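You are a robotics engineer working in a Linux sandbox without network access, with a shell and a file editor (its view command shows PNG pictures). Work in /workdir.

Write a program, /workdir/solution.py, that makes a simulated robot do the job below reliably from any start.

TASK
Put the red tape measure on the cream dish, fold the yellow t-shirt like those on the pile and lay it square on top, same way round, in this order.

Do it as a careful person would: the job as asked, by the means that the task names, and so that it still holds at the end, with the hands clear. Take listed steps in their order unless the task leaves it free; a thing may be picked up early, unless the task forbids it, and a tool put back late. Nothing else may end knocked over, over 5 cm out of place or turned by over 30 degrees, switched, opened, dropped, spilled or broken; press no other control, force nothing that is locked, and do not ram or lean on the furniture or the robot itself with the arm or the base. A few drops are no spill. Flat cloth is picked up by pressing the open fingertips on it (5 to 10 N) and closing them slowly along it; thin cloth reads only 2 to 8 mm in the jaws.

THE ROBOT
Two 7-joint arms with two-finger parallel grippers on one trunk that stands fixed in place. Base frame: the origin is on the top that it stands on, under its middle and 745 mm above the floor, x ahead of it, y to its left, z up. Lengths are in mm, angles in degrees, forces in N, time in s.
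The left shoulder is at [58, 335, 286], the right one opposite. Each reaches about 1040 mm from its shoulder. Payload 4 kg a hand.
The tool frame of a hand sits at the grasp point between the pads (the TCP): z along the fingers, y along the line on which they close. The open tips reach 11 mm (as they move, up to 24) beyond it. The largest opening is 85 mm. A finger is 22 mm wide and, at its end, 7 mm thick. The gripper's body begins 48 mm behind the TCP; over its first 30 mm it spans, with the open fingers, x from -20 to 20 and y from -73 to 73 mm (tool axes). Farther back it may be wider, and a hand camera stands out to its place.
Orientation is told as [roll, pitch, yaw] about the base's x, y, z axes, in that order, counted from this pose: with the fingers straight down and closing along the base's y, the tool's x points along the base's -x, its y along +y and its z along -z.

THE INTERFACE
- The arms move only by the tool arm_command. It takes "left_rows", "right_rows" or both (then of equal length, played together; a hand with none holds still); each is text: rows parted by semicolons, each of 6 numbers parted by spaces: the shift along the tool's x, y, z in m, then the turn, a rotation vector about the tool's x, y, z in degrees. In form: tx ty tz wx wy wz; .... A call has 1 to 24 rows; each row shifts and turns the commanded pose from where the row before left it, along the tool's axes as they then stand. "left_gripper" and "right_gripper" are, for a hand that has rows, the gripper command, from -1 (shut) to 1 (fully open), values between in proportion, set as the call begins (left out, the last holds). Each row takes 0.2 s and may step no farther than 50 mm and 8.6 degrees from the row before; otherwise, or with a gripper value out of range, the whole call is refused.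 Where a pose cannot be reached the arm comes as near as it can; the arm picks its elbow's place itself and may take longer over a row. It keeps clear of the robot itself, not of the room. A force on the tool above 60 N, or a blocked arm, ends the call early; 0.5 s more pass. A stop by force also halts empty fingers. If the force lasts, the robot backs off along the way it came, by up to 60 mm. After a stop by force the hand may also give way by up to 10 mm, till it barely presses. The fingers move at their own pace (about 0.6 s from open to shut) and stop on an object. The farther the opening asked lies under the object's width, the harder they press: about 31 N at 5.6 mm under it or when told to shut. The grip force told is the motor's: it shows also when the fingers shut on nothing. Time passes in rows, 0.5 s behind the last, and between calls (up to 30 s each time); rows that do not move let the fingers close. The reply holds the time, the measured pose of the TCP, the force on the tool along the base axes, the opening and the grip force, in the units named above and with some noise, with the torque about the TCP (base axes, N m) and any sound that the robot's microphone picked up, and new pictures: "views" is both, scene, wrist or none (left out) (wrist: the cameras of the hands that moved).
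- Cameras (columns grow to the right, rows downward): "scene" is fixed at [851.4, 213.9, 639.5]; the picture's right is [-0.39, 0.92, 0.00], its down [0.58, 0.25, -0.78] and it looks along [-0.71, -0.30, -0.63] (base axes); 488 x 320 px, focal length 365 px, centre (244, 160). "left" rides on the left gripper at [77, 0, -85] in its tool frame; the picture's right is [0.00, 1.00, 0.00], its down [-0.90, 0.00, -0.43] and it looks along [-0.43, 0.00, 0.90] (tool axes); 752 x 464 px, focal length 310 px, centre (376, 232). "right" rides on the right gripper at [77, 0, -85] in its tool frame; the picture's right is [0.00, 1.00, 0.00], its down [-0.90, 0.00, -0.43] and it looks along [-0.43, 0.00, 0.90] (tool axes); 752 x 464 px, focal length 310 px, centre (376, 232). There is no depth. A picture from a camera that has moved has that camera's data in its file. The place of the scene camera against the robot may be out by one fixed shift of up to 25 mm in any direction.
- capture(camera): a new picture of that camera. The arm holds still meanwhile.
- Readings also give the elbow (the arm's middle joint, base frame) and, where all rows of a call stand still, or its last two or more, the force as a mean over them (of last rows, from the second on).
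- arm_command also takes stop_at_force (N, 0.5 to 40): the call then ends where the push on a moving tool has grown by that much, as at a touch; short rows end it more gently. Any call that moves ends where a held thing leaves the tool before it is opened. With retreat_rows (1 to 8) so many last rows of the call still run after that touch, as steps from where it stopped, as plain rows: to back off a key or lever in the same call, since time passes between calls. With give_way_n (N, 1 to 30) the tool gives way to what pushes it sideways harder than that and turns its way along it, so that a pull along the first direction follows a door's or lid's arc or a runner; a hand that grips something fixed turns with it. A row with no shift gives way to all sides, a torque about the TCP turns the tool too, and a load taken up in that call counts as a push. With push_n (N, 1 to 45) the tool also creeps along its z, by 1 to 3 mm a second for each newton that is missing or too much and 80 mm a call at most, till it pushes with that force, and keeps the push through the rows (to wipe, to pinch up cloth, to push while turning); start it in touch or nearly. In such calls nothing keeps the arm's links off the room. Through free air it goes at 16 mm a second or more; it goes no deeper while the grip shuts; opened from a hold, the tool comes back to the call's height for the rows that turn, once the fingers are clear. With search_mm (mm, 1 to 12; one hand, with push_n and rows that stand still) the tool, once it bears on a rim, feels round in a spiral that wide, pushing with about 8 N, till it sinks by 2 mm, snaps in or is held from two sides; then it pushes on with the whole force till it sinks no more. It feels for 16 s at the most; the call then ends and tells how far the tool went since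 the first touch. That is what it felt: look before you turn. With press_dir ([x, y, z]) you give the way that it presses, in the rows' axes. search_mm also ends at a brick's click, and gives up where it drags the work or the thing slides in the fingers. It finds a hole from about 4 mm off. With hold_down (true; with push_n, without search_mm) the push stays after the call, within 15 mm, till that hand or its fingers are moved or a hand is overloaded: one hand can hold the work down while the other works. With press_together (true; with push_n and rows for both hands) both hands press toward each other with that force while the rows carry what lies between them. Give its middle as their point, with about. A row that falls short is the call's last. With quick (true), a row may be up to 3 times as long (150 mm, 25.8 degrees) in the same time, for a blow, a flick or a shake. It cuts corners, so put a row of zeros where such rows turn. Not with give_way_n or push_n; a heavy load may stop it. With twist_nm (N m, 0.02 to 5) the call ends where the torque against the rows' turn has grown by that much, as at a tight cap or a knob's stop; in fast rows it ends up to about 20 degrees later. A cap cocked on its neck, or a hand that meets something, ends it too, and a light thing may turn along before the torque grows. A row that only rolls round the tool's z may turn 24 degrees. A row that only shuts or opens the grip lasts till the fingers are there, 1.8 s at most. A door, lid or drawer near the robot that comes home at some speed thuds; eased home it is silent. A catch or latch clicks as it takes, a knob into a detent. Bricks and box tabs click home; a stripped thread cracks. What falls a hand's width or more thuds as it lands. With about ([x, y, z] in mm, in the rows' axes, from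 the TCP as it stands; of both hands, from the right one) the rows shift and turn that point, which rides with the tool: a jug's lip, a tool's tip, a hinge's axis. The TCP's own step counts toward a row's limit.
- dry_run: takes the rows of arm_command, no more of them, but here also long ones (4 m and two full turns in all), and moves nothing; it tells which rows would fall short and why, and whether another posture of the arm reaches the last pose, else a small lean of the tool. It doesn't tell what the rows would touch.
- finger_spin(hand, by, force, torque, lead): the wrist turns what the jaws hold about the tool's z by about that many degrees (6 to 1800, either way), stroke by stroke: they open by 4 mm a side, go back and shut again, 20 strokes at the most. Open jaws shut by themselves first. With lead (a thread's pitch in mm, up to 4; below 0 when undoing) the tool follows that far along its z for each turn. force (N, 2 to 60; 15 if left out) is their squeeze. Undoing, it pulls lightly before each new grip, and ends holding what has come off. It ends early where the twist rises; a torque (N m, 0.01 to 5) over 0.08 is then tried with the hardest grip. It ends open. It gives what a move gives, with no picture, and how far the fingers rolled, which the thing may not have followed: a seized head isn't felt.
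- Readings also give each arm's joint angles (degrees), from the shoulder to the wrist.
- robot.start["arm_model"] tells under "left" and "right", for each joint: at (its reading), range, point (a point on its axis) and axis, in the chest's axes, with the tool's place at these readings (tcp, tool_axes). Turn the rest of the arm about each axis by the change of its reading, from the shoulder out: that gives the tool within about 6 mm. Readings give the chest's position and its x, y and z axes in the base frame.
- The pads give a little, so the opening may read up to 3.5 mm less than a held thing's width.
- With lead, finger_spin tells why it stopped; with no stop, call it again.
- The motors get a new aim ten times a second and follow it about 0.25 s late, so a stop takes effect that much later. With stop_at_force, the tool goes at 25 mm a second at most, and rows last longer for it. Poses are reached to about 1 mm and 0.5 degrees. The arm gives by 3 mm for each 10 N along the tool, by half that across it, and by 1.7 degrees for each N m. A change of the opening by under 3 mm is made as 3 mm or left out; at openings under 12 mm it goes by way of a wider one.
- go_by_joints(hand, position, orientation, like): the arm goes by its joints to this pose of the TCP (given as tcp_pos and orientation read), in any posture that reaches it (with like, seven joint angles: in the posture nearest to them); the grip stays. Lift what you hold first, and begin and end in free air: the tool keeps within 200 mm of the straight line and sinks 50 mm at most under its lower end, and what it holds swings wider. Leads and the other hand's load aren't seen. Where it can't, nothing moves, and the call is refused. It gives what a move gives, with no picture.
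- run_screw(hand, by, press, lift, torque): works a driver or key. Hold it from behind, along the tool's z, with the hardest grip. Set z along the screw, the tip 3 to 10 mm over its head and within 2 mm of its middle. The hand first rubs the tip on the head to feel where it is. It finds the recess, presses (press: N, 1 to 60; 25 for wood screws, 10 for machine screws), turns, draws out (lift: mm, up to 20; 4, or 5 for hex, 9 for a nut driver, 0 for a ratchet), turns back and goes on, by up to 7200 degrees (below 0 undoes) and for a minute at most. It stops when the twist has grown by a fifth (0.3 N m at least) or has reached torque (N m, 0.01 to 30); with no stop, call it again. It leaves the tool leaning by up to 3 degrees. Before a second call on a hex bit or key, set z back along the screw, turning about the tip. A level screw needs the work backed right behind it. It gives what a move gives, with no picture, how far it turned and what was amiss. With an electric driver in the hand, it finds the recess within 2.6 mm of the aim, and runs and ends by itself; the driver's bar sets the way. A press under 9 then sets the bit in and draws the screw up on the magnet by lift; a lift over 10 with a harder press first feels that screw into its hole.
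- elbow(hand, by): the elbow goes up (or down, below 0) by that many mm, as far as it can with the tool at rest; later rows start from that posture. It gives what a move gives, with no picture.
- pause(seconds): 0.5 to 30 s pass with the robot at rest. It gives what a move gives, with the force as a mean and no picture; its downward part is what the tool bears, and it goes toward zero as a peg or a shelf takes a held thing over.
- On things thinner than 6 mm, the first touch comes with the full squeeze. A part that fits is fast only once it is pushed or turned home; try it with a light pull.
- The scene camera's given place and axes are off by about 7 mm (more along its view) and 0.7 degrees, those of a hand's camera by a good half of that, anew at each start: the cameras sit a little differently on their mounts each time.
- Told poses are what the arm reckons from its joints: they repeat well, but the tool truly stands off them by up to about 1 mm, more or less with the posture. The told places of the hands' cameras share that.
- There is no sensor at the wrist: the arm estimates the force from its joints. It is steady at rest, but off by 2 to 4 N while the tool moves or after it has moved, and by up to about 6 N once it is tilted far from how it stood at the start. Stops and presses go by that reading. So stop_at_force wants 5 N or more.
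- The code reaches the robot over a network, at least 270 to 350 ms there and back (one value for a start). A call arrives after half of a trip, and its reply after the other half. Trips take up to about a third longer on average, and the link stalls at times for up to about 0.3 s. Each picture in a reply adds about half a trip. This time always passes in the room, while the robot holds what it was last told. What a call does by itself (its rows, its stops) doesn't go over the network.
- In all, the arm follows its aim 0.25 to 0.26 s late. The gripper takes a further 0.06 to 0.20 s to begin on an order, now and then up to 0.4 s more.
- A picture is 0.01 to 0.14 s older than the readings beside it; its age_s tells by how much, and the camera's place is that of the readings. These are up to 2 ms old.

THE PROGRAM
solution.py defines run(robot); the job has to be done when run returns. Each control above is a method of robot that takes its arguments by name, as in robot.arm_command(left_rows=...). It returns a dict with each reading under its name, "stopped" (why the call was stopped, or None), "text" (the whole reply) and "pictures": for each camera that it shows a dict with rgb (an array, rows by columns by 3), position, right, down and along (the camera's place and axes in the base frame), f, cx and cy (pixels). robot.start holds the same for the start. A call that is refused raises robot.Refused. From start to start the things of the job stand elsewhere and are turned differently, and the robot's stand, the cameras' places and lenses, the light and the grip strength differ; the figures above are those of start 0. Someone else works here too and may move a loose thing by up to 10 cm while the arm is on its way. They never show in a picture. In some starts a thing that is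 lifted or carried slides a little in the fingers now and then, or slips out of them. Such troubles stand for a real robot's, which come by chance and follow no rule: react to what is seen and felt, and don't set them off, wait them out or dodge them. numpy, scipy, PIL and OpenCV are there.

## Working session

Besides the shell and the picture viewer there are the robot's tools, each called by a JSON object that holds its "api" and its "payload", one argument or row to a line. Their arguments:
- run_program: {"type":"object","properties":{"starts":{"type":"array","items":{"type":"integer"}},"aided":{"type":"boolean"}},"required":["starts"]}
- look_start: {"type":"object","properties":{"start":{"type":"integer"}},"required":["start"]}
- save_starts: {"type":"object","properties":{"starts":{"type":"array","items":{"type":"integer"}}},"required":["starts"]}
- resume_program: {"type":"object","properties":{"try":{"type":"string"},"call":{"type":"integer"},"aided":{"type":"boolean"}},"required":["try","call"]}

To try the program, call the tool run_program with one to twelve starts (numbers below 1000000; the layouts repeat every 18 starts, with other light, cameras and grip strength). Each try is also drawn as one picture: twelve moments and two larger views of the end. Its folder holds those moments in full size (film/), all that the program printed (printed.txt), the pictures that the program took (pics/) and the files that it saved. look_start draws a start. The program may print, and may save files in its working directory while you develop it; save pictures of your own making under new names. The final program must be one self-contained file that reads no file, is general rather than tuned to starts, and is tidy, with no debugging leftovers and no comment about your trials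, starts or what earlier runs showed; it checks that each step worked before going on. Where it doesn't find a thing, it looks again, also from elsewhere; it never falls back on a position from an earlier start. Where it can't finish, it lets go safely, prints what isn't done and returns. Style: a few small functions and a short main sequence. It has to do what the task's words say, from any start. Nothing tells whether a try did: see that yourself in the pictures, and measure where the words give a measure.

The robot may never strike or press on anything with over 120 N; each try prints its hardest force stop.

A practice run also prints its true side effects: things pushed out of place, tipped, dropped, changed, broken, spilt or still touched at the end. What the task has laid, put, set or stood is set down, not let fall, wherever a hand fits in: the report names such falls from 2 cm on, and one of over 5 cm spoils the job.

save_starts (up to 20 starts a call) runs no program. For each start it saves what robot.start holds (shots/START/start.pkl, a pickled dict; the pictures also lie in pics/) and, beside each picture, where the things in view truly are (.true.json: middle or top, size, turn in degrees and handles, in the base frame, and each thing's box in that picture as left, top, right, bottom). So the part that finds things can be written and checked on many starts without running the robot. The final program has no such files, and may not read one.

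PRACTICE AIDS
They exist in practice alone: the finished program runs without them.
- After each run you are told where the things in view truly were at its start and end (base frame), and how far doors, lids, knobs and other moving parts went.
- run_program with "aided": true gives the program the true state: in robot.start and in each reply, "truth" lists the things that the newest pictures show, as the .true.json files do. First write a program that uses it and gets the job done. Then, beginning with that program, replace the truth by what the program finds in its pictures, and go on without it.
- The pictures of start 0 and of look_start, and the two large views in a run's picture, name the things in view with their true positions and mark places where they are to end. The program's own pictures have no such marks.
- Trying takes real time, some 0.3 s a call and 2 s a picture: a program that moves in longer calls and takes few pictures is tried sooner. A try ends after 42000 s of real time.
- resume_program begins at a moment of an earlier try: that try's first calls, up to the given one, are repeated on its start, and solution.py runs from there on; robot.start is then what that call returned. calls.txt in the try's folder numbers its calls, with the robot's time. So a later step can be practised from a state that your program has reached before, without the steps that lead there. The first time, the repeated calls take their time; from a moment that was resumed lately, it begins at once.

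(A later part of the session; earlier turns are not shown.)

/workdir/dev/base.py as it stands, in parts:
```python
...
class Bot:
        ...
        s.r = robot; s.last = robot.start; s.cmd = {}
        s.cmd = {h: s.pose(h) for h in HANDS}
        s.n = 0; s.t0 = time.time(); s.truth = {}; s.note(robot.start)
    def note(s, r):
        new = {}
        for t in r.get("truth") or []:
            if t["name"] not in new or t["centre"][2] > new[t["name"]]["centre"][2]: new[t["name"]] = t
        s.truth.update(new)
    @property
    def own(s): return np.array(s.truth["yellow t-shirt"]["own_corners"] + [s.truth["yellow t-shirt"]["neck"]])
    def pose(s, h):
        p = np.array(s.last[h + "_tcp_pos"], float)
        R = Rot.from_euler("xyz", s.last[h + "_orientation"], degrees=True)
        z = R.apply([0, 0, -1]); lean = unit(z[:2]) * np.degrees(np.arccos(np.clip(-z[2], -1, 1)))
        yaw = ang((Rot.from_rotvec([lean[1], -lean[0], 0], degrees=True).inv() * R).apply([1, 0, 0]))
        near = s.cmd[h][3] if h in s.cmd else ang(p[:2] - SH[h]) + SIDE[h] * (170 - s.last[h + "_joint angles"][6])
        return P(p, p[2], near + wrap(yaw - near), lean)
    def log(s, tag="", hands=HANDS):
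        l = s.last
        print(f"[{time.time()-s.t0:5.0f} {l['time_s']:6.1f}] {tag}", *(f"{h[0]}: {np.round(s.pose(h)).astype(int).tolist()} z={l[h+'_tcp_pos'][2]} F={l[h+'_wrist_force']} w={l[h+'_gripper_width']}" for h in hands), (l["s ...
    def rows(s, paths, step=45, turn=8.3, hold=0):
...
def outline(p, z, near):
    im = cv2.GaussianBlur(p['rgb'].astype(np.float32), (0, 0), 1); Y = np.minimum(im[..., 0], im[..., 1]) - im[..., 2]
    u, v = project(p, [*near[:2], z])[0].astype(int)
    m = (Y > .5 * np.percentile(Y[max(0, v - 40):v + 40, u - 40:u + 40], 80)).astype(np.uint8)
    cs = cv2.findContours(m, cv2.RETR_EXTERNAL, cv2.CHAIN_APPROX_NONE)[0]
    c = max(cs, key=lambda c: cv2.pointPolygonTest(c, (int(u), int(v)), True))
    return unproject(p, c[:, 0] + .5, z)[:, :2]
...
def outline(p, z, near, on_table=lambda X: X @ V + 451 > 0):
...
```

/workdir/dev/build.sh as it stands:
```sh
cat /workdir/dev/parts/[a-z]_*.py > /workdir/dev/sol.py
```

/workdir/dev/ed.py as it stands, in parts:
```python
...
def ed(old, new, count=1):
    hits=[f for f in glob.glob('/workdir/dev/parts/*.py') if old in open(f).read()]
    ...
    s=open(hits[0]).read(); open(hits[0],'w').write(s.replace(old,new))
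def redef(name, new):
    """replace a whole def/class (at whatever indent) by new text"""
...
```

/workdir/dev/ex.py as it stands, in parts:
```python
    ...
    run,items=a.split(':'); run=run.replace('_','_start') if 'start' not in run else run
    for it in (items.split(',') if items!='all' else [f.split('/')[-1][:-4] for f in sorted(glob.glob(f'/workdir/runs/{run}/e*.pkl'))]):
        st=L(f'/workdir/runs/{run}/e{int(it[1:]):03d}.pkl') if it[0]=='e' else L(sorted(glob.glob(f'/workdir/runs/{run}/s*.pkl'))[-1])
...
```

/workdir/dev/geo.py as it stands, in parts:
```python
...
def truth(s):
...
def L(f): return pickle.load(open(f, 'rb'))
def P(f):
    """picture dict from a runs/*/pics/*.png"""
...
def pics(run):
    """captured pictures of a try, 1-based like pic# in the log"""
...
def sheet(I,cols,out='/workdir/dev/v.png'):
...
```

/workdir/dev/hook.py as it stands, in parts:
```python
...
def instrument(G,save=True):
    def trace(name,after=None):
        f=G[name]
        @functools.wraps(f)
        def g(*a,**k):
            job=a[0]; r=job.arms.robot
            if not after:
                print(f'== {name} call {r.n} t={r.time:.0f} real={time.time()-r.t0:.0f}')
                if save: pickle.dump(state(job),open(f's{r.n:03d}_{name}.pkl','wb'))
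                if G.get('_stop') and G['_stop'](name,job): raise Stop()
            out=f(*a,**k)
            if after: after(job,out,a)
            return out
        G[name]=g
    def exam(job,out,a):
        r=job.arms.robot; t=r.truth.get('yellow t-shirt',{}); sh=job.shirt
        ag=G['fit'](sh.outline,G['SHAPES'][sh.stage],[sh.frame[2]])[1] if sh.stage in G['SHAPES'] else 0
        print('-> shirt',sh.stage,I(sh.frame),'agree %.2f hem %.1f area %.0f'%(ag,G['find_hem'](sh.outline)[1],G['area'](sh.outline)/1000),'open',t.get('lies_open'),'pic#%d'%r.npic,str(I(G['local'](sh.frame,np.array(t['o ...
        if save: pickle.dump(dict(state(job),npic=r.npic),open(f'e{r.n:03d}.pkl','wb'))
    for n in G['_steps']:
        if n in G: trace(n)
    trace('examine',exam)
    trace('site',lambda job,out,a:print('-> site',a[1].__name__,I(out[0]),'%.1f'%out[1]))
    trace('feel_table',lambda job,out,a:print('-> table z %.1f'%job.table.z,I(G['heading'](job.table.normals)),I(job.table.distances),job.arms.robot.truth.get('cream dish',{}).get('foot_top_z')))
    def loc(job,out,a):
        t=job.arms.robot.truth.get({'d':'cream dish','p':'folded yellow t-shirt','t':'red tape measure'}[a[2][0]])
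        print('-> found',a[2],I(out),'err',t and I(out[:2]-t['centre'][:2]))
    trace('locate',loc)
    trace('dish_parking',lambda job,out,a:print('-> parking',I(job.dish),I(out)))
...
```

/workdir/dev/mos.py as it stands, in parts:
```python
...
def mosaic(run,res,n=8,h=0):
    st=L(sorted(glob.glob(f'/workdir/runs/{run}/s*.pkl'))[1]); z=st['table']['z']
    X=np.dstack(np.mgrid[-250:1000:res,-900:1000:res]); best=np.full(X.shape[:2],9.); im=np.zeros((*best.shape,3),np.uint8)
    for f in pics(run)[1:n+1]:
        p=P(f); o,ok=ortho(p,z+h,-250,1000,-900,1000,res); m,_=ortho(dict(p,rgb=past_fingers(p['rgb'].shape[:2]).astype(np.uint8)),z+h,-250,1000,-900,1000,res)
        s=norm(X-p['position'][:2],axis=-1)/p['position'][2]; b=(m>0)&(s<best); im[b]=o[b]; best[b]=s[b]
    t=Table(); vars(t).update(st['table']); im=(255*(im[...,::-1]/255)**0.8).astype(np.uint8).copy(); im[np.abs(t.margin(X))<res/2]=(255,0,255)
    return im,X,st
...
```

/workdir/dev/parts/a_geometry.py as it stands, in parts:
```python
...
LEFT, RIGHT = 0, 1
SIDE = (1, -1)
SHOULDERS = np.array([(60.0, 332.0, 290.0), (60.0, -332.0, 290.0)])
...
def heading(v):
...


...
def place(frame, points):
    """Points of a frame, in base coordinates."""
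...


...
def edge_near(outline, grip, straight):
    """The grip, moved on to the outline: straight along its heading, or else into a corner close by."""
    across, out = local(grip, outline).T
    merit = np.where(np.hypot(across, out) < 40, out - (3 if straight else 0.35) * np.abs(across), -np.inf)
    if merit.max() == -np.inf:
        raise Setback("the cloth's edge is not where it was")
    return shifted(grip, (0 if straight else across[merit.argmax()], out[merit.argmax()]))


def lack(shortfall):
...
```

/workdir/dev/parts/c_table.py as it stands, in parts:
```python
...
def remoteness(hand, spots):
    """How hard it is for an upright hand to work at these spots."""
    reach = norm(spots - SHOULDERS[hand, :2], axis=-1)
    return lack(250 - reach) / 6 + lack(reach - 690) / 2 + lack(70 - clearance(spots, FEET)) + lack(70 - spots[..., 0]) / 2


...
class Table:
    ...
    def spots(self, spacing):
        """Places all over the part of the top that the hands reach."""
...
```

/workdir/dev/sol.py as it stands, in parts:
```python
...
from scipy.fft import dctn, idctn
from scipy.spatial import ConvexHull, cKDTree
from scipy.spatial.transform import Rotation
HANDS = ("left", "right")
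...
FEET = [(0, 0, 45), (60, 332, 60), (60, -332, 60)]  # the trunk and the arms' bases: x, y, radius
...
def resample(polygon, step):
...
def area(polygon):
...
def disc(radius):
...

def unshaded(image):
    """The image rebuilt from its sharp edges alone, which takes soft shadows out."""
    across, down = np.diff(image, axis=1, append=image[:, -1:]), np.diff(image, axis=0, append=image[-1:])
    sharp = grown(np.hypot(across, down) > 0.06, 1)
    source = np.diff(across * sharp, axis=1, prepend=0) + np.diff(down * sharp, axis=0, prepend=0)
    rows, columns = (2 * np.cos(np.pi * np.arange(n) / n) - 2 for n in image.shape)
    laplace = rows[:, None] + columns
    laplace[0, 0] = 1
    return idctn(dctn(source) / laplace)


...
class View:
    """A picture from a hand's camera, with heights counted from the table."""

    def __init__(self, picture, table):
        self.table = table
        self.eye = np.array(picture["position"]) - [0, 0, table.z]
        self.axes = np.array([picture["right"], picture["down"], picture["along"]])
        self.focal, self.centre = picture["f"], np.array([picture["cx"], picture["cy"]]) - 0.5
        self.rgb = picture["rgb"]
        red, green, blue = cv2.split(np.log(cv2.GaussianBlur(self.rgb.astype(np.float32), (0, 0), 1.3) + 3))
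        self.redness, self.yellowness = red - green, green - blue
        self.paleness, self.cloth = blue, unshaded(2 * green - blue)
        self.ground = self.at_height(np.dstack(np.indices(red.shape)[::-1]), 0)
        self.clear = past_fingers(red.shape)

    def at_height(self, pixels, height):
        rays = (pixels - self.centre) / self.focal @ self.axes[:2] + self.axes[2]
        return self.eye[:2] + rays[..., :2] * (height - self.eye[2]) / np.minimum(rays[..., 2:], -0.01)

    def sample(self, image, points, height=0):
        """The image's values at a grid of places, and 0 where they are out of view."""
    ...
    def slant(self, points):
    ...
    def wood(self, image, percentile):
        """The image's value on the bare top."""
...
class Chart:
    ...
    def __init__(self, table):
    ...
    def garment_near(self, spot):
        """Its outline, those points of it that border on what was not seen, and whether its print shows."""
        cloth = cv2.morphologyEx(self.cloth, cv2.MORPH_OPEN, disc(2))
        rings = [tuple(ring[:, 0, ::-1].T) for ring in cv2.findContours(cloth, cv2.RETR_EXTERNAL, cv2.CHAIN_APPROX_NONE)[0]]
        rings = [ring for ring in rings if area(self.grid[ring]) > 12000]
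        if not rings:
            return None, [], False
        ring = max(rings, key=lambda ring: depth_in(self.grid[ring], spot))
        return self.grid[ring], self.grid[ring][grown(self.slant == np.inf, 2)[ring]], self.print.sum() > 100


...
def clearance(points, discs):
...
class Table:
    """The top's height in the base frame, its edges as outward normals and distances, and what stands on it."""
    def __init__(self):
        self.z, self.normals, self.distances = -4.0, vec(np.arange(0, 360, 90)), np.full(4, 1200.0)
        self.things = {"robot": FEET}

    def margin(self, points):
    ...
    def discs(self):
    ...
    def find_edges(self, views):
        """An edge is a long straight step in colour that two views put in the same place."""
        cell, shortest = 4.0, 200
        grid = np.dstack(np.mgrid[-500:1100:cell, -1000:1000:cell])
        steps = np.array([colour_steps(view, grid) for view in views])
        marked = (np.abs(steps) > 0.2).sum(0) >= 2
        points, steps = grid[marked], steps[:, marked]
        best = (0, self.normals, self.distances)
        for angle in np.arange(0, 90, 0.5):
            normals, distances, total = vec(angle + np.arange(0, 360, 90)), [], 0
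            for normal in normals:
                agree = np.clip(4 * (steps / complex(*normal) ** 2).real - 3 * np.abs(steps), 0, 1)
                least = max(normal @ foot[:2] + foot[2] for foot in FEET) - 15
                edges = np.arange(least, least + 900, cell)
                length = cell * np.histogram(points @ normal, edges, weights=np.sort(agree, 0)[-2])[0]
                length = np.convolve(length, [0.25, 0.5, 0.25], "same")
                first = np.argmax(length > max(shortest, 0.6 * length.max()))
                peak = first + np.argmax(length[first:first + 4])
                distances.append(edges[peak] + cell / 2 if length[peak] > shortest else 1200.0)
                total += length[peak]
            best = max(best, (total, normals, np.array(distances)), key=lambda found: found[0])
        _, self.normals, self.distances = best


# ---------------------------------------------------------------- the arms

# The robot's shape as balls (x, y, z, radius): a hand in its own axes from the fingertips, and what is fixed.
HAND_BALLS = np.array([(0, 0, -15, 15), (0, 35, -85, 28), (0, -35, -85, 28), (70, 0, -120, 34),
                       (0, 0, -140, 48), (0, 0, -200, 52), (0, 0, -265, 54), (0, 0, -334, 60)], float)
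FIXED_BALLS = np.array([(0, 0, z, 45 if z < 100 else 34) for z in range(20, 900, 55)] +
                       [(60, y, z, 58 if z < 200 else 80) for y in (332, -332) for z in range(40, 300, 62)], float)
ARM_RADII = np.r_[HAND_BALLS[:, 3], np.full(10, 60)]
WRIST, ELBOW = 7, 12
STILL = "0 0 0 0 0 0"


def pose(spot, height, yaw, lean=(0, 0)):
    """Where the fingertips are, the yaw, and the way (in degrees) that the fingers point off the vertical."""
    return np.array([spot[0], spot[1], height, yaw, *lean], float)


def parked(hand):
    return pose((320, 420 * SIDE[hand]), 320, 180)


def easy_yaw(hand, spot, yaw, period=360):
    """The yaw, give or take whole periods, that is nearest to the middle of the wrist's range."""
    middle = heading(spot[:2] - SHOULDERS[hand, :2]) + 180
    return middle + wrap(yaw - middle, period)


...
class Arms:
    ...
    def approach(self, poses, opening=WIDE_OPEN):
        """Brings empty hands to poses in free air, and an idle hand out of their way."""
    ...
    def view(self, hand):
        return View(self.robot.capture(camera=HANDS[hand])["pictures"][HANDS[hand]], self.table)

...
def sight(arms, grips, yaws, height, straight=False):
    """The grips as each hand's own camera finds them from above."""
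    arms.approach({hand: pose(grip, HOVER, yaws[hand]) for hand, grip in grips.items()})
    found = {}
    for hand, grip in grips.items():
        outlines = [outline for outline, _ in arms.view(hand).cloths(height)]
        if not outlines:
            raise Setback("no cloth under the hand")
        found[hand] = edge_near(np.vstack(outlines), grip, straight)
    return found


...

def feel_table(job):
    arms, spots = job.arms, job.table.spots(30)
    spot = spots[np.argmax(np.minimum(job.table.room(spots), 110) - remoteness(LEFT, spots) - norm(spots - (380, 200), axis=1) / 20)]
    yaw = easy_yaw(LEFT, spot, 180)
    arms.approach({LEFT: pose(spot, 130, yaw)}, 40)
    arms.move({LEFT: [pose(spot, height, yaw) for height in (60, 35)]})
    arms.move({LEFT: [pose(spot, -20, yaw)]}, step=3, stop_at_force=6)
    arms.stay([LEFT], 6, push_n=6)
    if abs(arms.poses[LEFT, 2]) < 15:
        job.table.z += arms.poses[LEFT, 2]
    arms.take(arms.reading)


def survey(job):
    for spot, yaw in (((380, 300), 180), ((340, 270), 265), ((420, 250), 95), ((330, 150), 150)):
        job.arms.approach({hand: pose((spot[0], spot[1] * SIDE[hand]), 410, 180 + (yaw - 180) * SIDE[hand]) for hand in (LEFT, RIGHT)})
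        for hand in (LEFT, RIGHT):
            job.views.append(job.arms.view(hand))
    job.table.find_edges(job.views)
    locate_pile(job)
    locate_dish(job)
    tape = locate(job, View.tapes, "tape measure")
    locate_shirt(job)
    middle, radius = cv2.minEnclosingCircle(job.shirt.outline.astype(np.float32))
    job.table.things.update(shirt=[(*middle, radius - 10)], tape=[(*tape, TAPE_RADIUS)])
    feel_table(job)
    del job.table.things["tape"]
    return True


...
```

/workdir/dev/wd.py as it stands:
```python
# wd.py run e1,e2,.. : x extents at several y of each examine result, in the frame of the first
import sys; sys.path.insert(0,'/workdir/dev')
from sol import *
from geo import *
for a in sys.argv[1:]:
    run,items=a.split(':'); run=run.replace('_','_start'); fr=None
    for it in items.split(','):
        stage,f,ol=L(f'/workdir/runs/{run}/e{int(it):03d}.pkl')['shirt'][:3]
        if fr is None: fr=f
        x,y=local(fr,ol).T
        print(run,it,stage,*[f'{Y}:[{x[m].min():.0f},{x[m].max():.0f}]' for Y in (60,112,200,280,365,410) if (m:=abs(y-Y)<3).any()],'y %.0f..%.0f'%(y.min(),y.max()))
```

View /workdir/dev/v.png

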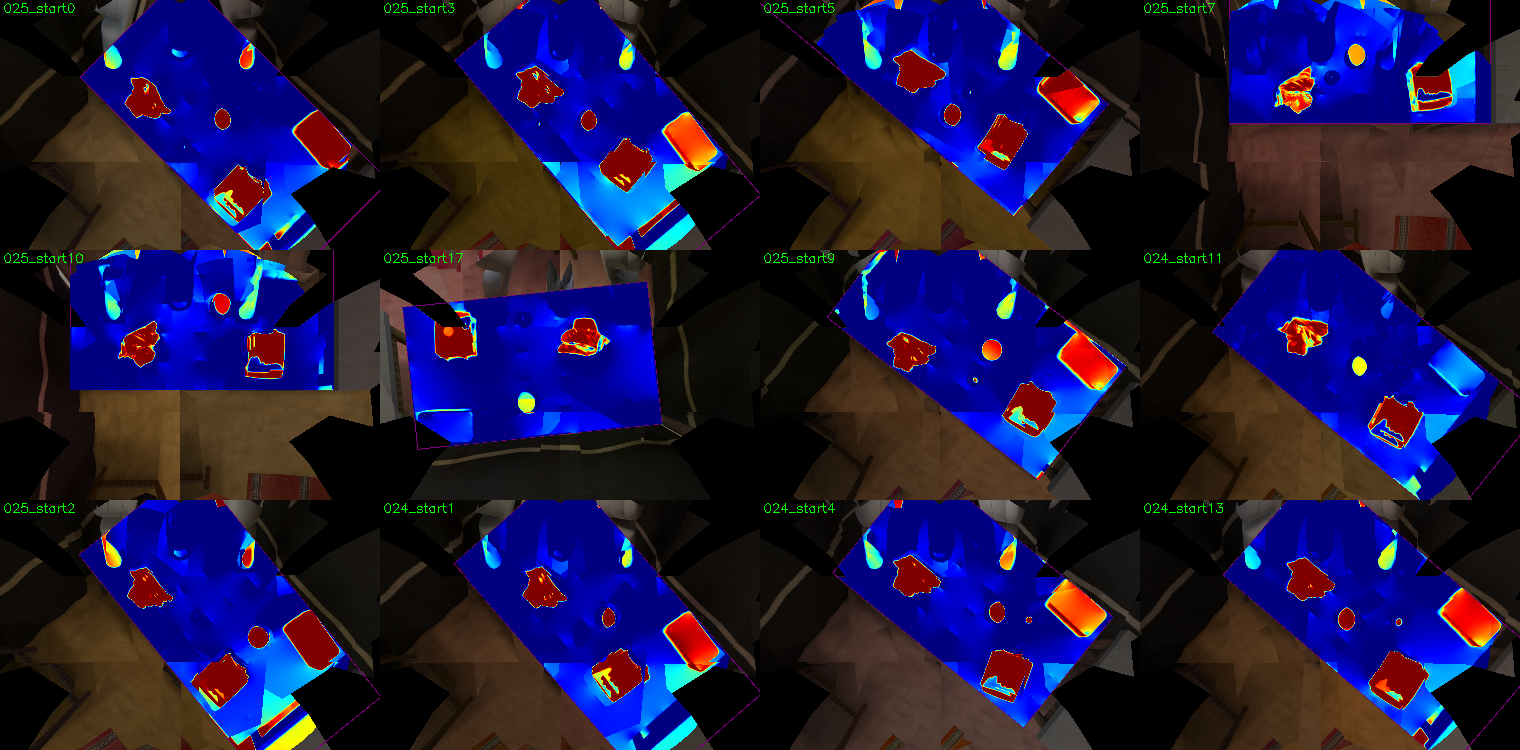

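```bash
cd /workdir; cat > dev/t5.py <<'E'
import sys; sys.path.insert(0,'/workdir/dev')
from sol import *
from geo import *
from mos import mosaic
I=[]
for run in sys.argv[1:]:
    run=run.replace('_','_start'); im,X,st=mosaic(run,5.0); t=Table(); vars(t).update(st['table'])
    views=[View(P(f),t) for f in pics(run)[1:9]]
    vals=[]
    for v in views:
        red=cv2.medianBlur(v.rgb,5)[...,0].astype(np.float32)+6
        rough=np.log(cv2.dilate(red,disc(5))/cv2.erode(red,disc(5)))
        seen=(v.sample(v.clear,X,30)>0.9)&(v.slant(X)<1.5)
        vals.append(np.where(seen,v.sample(rough,X,30),9))
    m=np.min(vals,0); m[t.margin(X)<0]=0
    o=cv2.applyColorMap(np.clip(m*255*2,0,255).astype(np.uint8),cv2.COLORMAP_JET); o[m==0]=im[m==0]//2
    cv2.putText(o,run,(3,12),0,0.42,(0,255,0),1); I.append(o)
sheet(I,4)
E
python3 dev/t5.py 025_0 025_3 025_5 025_7 025_10 025_17 025_9 024_11 025_2 024_1 024_4 025_15
```

```text
(no output)
```

View /workdir/dev/v.png

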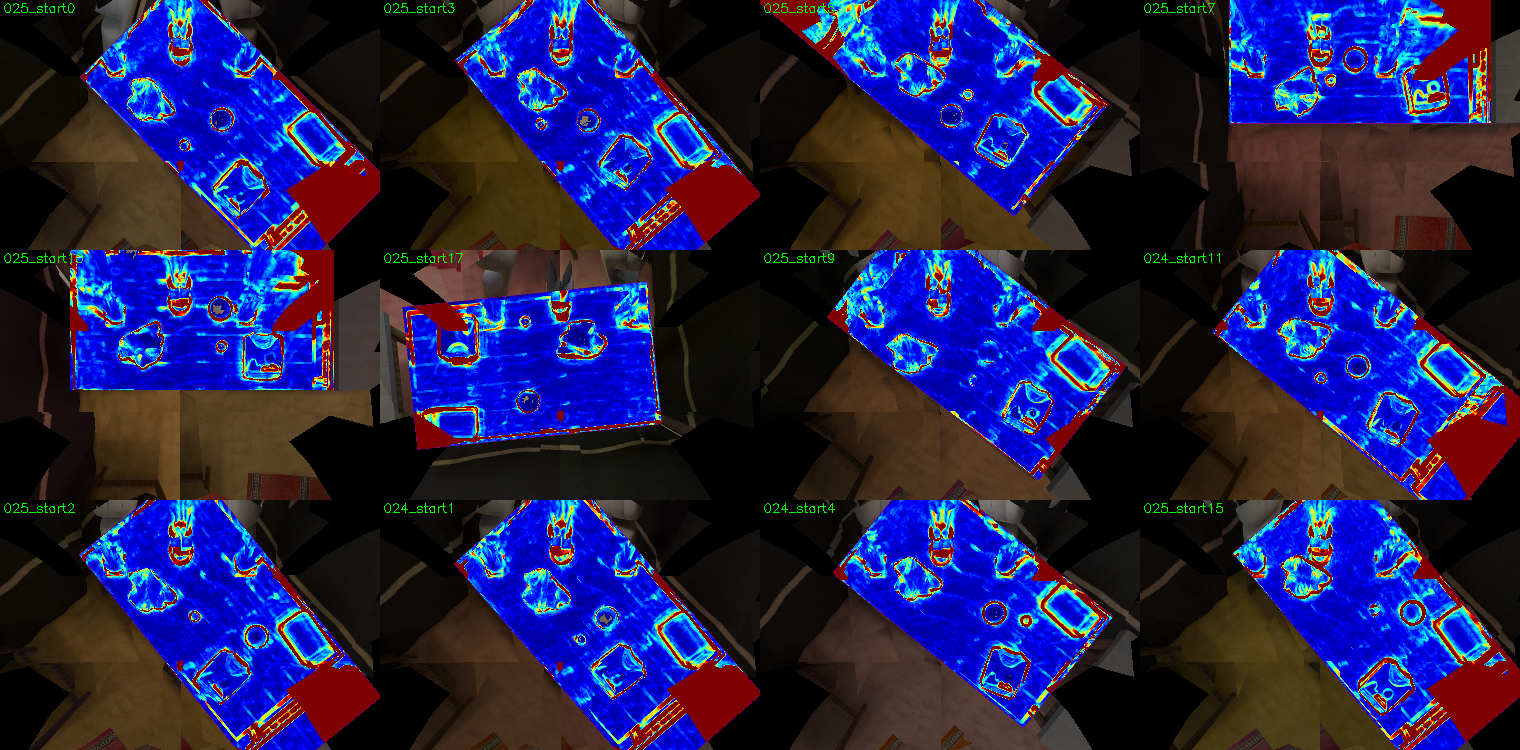

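```bash
cd /workdir
grep -- "->" runs/034_start15/log.txt; ls runs/034_start15/pics runs/034_start15/film | tr '\n' ' '; cat dev/crop.py
```

```text
-> snap pic#3 z hem/sleeve/neck [14, 9, 5, 3, 8]
-> snap pic#4 z hem/sleeve/neck [245, 234, 159, 154, 238]
-> snap pic#5 z hem/sleeve/neck [89, 77, 53, 57, 84]
-> snap pic#6 z hem/sleeve/neck [65, 78, 58, 60, 71]
-> result box [[-83,191],[-77,4],[90,-11],[89,204]] neck [1, 24] own [[26,-7],[-45,20],[59,102],[-60,112]] top 103 pic#7
runs/034_start15/film: 00_362s.png 01_362s.png 02_382s.png 03_382s.png 04_382s.png 05_382s.png 06_405s.png 07_405s.png 08_405s.png 09_405s.png 10_407s.png 11_407s.png  runs/034_start15/pics: 193_left.json 193_left.png 196_left.json 196_left.png 197_right.json 197_right.png 204_left.json 204_left.png 207_left.json 207_left.png 209_left.json 209_left.png 212_left.json 212_left.png 216_left.json 216_left.png import sys, cv2, numpy as np, pickle
# crop.py cols scale x0,x1,y0,y1 files
cols, sc, (x0,x1,y0,y1) = int(sys.argv[1]), float(sys.argv[2]), eval(sys.argv[3]); T=[]
for f in sys.argv[4:]:
    im = pickle.load(open(f,'rb'))['rgb'][...,::-1] if f.endswith('.pkl') else cv2.imread(f)
    im = cv2.resize(cv2.resize(im,(752,464))[y0:y1,x0:x1],None,fx=sc,fy=sc,interpolation=cv2.INTER_AREA if sc<1 else cv2.INTER_CUBIC)
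    p=f.split('/'); cv2.putText(im,p[1].split('start')[-1]+' '+p[-1][:-4],(3,12),0,0.4,(0,255,0),1); T.append(im)
while len(T)%cols: T.append(T[0]*0)
cv2.imwrite('/workdir/dev/v.png',np.vstack([np.hstack(T[i:i+cols]) for i in range(0,len(T),cols)]))
```

```bash
cd /workdir; python3 - <<'E'
import cv2,numpy as np,sys
sys.path.insert(0,'dev')
from geo import *
d='runs/034_start15/'
I=[cv2.resize(cv2.imread(d+f'pics/{n}_left.png'),None,fx=.66,fy=.66,interpolation=cv2.INTER_AREA) for n in (204,209,212)]
a=cv2.imread(d+'pics/216_left.png')[0:220,200:560]; I.append(cv2.resize(a,(496,306),interpolation=cv2.INTER_CUBIC))
a=cv2.imread(d+'pics/193_left.png')[0:220,200:560]; I.append(cv2.resize(a,(496,306),interpolation=cv2.INTER_CUBIC))
f=cv2.imread(d+'film/11_407s.png'); print(f.shape, cv2.imread(d+'film.png').shape); I.append(cv2.resize(f,(496,306),interpolation=cv2.INTER_AREA))
sheet(I,3)
E
```

```text
(400, 640, 3) (1000, 1280, 3)
```

View /workdir/dev/v.png

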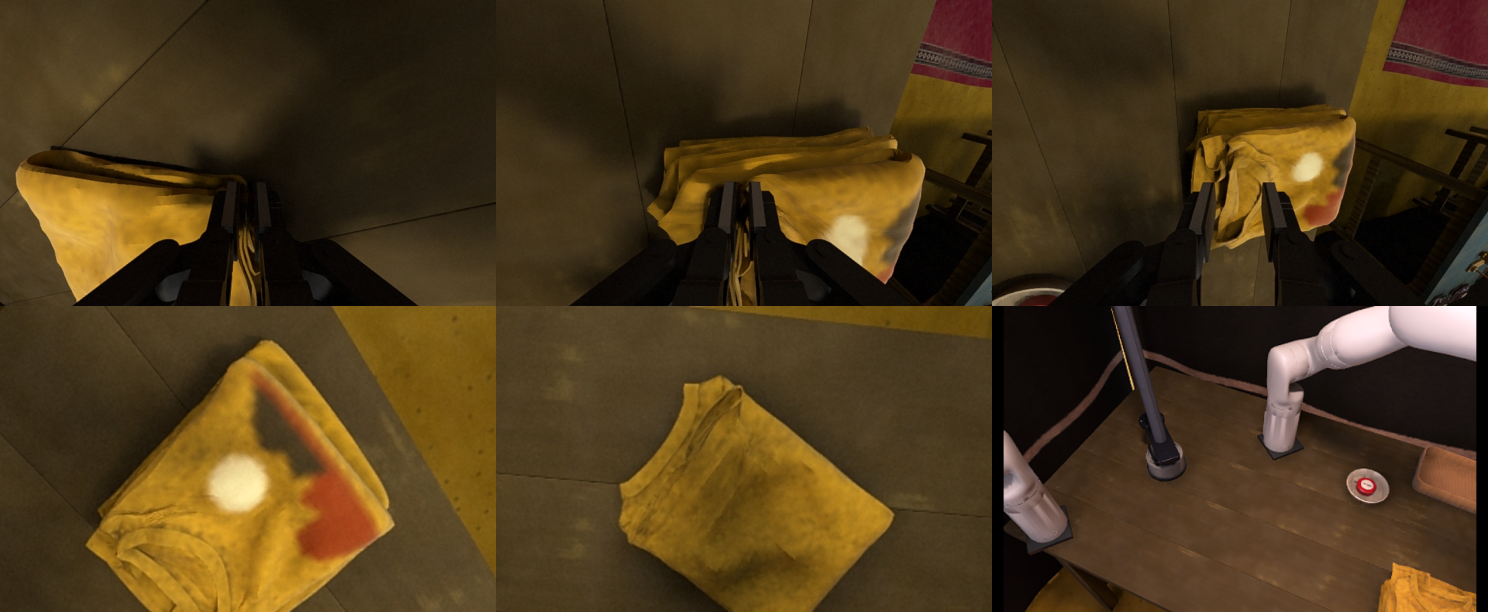

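```bash
cd /workdir/dev; cat ed.py; python3 - <<'E'
from ed import *
ed('''    def __init__(self, picture, table):
        self.table = table
        self.eye = np.array(picture["position"]) - [0, 0, table.z]
        self.axes''','''    def __init__(self, picture, hand, table):
        self.hand, self.table, self.position = hand, table, np.array(picture["position"])
        self.axes''')
ed('''    def at_height(self, pixels, height):''','''    @property
    def eye(self):
        return self.position + self.table.camera_shifts[self.hand] @ self.axes - [0, 0, self.table.z]

    def at_height(self, pixels, height):''')
ed('''        self.things = {"robot": FEET}
''','''        self.things, self.camera_shifts = {"robot": FEET}, np.zeros((2, 3))
''')
ed('''["pictures"][HANDS[hand]], self.table)''','''["pictures"][HANDS[hand]], hand, self.table)''')
ed('''        _, self.normals, self.distances = best
''','''        _, self.normals, self.distances = best

    def find_clutter(self, views):
        """Notes as an obstacle whatever else no view shows as plain wood."""
        grid = np.dstack(np.mgrid[100:900:5.0, -900:900:5.0])
        rough = (self.margin(grid) > 25) & (clearance(grid, self.discs()) > 45)
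        for view in views:
            red = cv2.medianBlur(view.rgb, 5)[..., 0] + np.float32(6)
            plain = view.clear & (cv2.dilate(red, disc(5)) < 1.42 * cv2.erode(red, disc(5)))
            rough &= (view.sample(plain, grid, 30) < 0.5) | (view.slant(grid) > 1.5)
        for ring in rings(rough):
            if area(grid[ring]) > 900:
                self.things.setdefault("clutter", []).extend((*spot, 5) for spot in resample(grid[ring], 40))

    def calibrate(self, views, dish, tape):
        """Finds how the cameras sit on the hands: the shifts with which all views agree on the dish and the tape measure."""
        sightings = [(view, thing, found - near) for thing, (finder, near) in enumerate(((View.dishes, dish), (View.tapes, tape)))
                     for view in views for found in finder(view) if norm(found - near) < 30 and view.slant(found) < 1]

        def misfits(unknown):
            shifts, things = unknown[:6].reshape(2, 3), unknown[6:].reshape(2, 2)
            errors = [shifts.ravel() / 4]
            for view, thing, found in sightings:
                shift = shifts[view.hand] @ view.axes
                errors.append(found + shift[:2] + ((dish, tape)[thing] - view.eye[:2]) * shift[2] / view.eye[2] - things[thing])
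            return np.concatenate(errors)

        self.camera_shifts += least_squares(misfits, np.zeros(10), loss="soft_l1", f_scale=2).x[:6].reshape(2, 3)
''')
ed('''from scipy.spatial import Conv''','''from scipy.optimize import least_squares
from scipy.spatial import Conv''')
ed('''def unshaded(image):''','''def rings(mask):
    """The rim of each patch of the mask, as indices."""
    return [tuple(ring[:, 0, ::-1].T) for ring in cv2.findContours(mask.astype(np.uint8), cv2.RETR_EXTERNAL, cv2.CHAIN_APPROX_NONE)[0]]


def unshaded(image):''')
ed('''        rings = [tuple(ring[:, 0, ::-1].T) for ring in cv2.findContours(cloth, cv2.RETR_EXTERNAL, cv2.CHAIN_APPROX_NONE)[0]]
        rings = [ring for ring in rings if area(self.grid[ring]) > 12000]
        if not rings:
            return None, [], False
        ring = max(rings, key''','''        large = [ring for ring in rings(cloth) if area(self.grid[ring]) > 12000]
        if not large:
            return None, [], False
        ring = max(large, key''')
E
bash build.sh; cat > t6.py <<'E'
import sys,time; sys.path.insert(0,'/workdir/dev')
from sol import *
from geo import *
for run in sys.argv[1:]:
    run=run.replace('_','_start'); st=L(sorted(glob.glob(f'/workdir/runs/{run}/e*.pkl'))[0]); t=Table(); vars(t).update(st['table']); t.z=L(sorted(glob.glob(f'/workdir/runs/{run}/s*.pkl'))[1])['table']['z']
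    tr=truth(int(run.split('start')[1])%18); dish,tape=(np.array(tr[k]['centre'][:2]) for k in('cream dish','red tape measure'))
    views=[View(P(f),int('right' in f),t) for f in pics(run)[1:14]]
    S=[(v,fn) for v in views for fn in [View.dishes] if v.slant(dish)<0.5]
    def errs(): return [f'{"lr"[v.hand]}{norm(x-dish):.0f}' for v,fn in S for x in fn(v) if norm(x-dish)<30]
    a=errs(); t0=time.time(); t.calibrate(views,dish,tape); t0=time.time()-t0
    print(run,*a,'|',*errs(),np.round(t.camera_shifts).tolist(),'%.1fs'%t0)
E
python3 t6.py 025_0 025_2 025_3 025_5 025_6 025_7 025_9 025_10 025_15 025_17
```

```text
import glob
def ed(old, new, count=1):
    hits=[f for f in glob.glob('/workdir/dev/parts/*.py') if old in open(f).read()]
    assert len(hits)==1 and open(hits[0]).read().count(old)==count, (hits, old[:70])
    s=open(hits[0]).read(); open(hits[0],'w').write(s.replace(old,new))
def redef(name, new):
    """replace a whole def/class (at whatever indent) by new text"""
    import re
    hits=[]
    for f in glob.glob('/workdir/dev/parts/*.py'):
        s=open(f).read()
        for m in re.finditer(r'^( *)(def|class) %s\b.*\n(?:\n*\1 +.*\n)*'%name,s,re.M): hits.append((f,s,m))
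    assert len(hits)==1,(name,len(hits))
    f,s,m=hits[0]; new=new.lstrip('\n'); rest=s[m.end():]
    open(f,'w').write(s[:m.start()]+new+(rest if new else rest.lstrip('\n')))
025_start0 l8 l11 l7 l6 l7 l6 | l2 l3 l1 l2 l3 l3 [[-0.0, -8.0, -2.0], [5.0, -3.0, 2.0]] 5.5s
025_start2 l9 l8 l7 l8 l7 | l3 l5 l2 l1 l1 [[-2.0, -6.0, 0.0], [6.0, -4.0, 15.0]] 5.3s
025_start3 l7 l8 l4 l6 l3 l4 | l4 l2 l3 l4 l2 l3 [[-1.0, -5.0, -3.0], [2.0, -3.0, 5.0]] 5.3s
025_start5 l4 r3 l6 l6 | l2 r2 l4 l3 [[5.0, 2.0, 1.0], [-1.0, -7.0, 8.0]] 5.8s
025_start6 l3 l4 l3 | l3 l3 l3 [[-0.0, -2.0, 2.0], [-0.0, 6.0, 2.0]] 5.8s
025_start7 l2 l2 | l3 l3 [[-1.0, -2.0, 3.0], [4.0, -0.0, 6.0]] 5.7s
025_start9 l10 l7 l8 l8 l11 l11 | l4 l4 l3 l5 l2 l3 [[-6.0, 0.0, 9.0], [-4.0, 7.0, -12.0]] 5.6s
025_start10 l6 l7 | l3 l3 [[-4.0, -1.0, 9.0], [5.0, -3.0, 3.0]] 5.6s
025_start15 l2 l3 l4 l3 | l2 l1 l2 l2 [[1.0, -4.0, 8.0], [0.0, 0.0, -0.0]] 5.5s
025_start17 r4 r3 r1 r2 | r8 r3 r2 r2 r3 [[-3.0, 3.0, 3.0], [-0.0, 4.0, -6.0]] 5.8s
```

```bash
cd /workdir/dev; python3 - <<'E'
from ed import *
redef('calibrate','')
ed('''from scipy.optimize import least_squares
''','')
ed('''def survey(job):''','''def calibrate(job, hand, tape):
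    """Finds how the hand's camera sits on its mount: turned by half a turn, it must see a thing in the same place."""
    finder, thing = min((View.dishes, job.dish), (View.tapes, tape), key=lambda option: remoteness(hand, option[1]))
    axes, found = [], []
    for turn in (90, -90):
        job.arms.approach({hand: pose(thing, 240, heading(thing - SHOULDERS[hand, :2]) + 180 + turn)})
        view = job.arms.view(hand)
        axes.append(view.axes[:, :2].T)
        found += [spot for spot in finder(view) if norm(spot - thing) < 30]
    if len(found) == 2:
        job.table.camera_shifts[hand] += np.linalg.pinv(axes[0] - axes[1]) @ (found[1] - found[0])


def survey(job):''')
ed('''    feel_table(job)
    del job''','''    job.table.find_clutter(job.views)
    feel_table(job)
    for hand in (LEFT, RIGHT):
        calibrate(job, hand, tape)
    del job''')
# pole
ed('''(0, 35, -85, 28), (0, -35, -85, 28)''','''(0, 38, -85, 28), (0, -38, -85, 28)''')
ed('''[(0, 0, z, 45 if z < 100 else 34) for z in range(20, 900, 55)]''','''[(0, 0, z, 48 if z < 100 else 43) for z in range(20, 900, 40)]''')
ed('''    return lack(250 - reach) / 6 + lack(reach - 690) / 2 + lack(70 - clearance(spots, FEET)) + lack(70 - spots[..., 0]) / 2''',
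'''    behind_trunk = lack(70 + 0.3 * np.maximum(-SIDE[hand] * spots[..., 1], 0) - spots[..., 0]) / 2
    return lack(250 - reach) / 6 + lack(reach - 690) / 2 + lack(70 - clearance(spots, FEET)) + behind_trunk''')
# sight
ed('''        found[hand] = edge_near(np.vstack(outlines), grip, straight)''','''        outline = np.vstack(outlines)
        found[hand] = edge_near(outline[clearance(outline, arms.table.things["pile"]) > 15], grip, straight)''')
ed('''    if merit.max() == -np.inf:''','''    if np.isinf(merit).all():''')
E
tail -5 parts/c_table.py | cat -A | cut -c1-80; cat fake.py
```

```text
            rough &= (view.sample(plain, grid, 30) < 0.5) | (view.slant(grid) > 
        for ring in rings(rough):$
            if area(grid[ring]) > 900:$
                self.things.setdefault("clutter", []).extend((*spot, 5) for spot
$
# kinematic fake: runs the cloth steps with ideal perception, reports costs / setbacks
import sys,glob,time,traceback; sys.path.insert(0,'/workdir/dev')
import sol, hook; from sol import *; from geo import L, truth
I=hook.I
class Fake:
    class Refused(Exception): pass
    def __init__(s):
        s.p={'left':np.array([320,420,340.]),'right':np.array([320,-420,340.])}; s.R={h:Rotation.from_euler('z',180,degrees=True).as_matrix()@FINGERS_DOWN for h in HANDS}; s.w={h:85 for h in HANDS}; s.t=0; s.start=s.reading(); s.lean=0
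    def reading(s,stopped=None):
        d={'stopped':stopped,'text':''}
        for h in HANDS: d.update({h+'_tcp_pos':s.p[h].copy(),h+'_orientation':Rotation.from_matrix(s.R[h]@FINGERS_DOWN).as_euler('xyz',degrees=True),h+'_gripper_width':max(s.w[h],7),h+'_joint angles':np.zeros(7),h+'_wrist_force':np.zeros(3)})
        return d
    def arm_command(s,**k):
        rs={h:np.array([[float(x) for x in r.split()] for r in k[h+'_rows'].split(';')]) for h in HANDS if h+'_rows' in k}; s.t+=0.85
        for i in range(len(next(iter(rs.values())))):
            for h,r in rs.items():
                assert len(r)<=24 and norm(r[i,:3])<=.05 and norm(r[i,3:])<=8.6,r[i]
                s.p[h]+=s.R[h]@r[i,:3]*1000; s.R[h]=s.R[h]@Rotation.from_rotvec(r[i,3:],degrees=True).as_matrix(); s.lean=max(s.lean,np.degrees(np.arccos(min(1,-s.R[h][2,2]))))
                if h+'_gripper' in k: assert abs(k[h+'_gripper'])<=1; s.w[h]=(k[h+'_gripper']+1)*42.5
            s.t+=0.2
            if 'stop_at_force' in k and len(rs)==2 and norm(s.p['left']-s.p['right'])>450: return s.reading('as much as')
        return s.reading()
def main(st):
    job=Job(Fake()); hook.restore(vars(sol),job,st); job.arms.take(job.arms.robot.start); Arms.unwind=lambda *a:None
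    return job
last={}
def site_(job,need,f=sol.site):
    out=f(job,need); last[need.__name__]=out[0]; log.append(f'{need.__name__[:-5]}{I(out[0])}:{out[1]:.0f}'.replace(' ','')); return out
class V:
    def cloths(s,h=0): return [(resample(place(last['tail_need'],[(0,400),(60,300),(0,100),(-60,300)]),2),None)]
def examine_(job,frame,spots=((0,110),(0,350)),stages=()):
    for sp in spots: job.arms.look(place(frame,sp))
    st=stages[0] if stages else 'hem out' if len(spots)==1 else 'flat'
    job.shirt=Shirt(st,frame,resample(place(frame,SHAPES.get(st,SHAPES['flat'])),2))
sol.site=site_; sol.examine=examine_; Arms.view=lambda s,h:V(); sol.locate_pile=lambda job,*a:job.arms.look(a[0]); sol.edge_near=lambda o,g,s:g
def wrapstep(n):
    f=getattr(sol,n)
    def g(job,*a):
        r=job.arms.robot; r.lean=0; t=r.t; out=f(job,*a)
        if out is not False: log.append(f'{n}({r.t-t:.0f}s,L{r.lean:.0f})')
        return out
    setattr(sol,n,g)
for n in 'draw_out lay_by_sleeves lay_flat make_room fold_side fold_in_half lay_on_pile'.split(): wrapstep(n)
if __name__=='__main__':
  for s in map(int,sys.argv[1:]):
    fs=sorted(glob.glob(f'/workdir/runs/*_start{s}/s*_move_tape.pkl'))
    if not fs: continue
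    log=[]; t0=time.time(); job=main(L(fs[-1]))
    try:
        park=dish_parking(job); log=[f'park{I(park-job.dish)}']; job.table.things['dish']=[(*park,56)]
        for i in range(12):
            if advance_shirt(job): break
    except Setback as e: log.append('SETBACK '+str(e)+' '+str([f'{f.name}:{f.lineno}' for f in traceback.extract_tb(e.__traceback__) if 'sol' in f.filename]))
    print(s,'t=%.0f cpu=%.0f'%(job.arms.robot.t,time.time()-t0),*log,flush=True)
```

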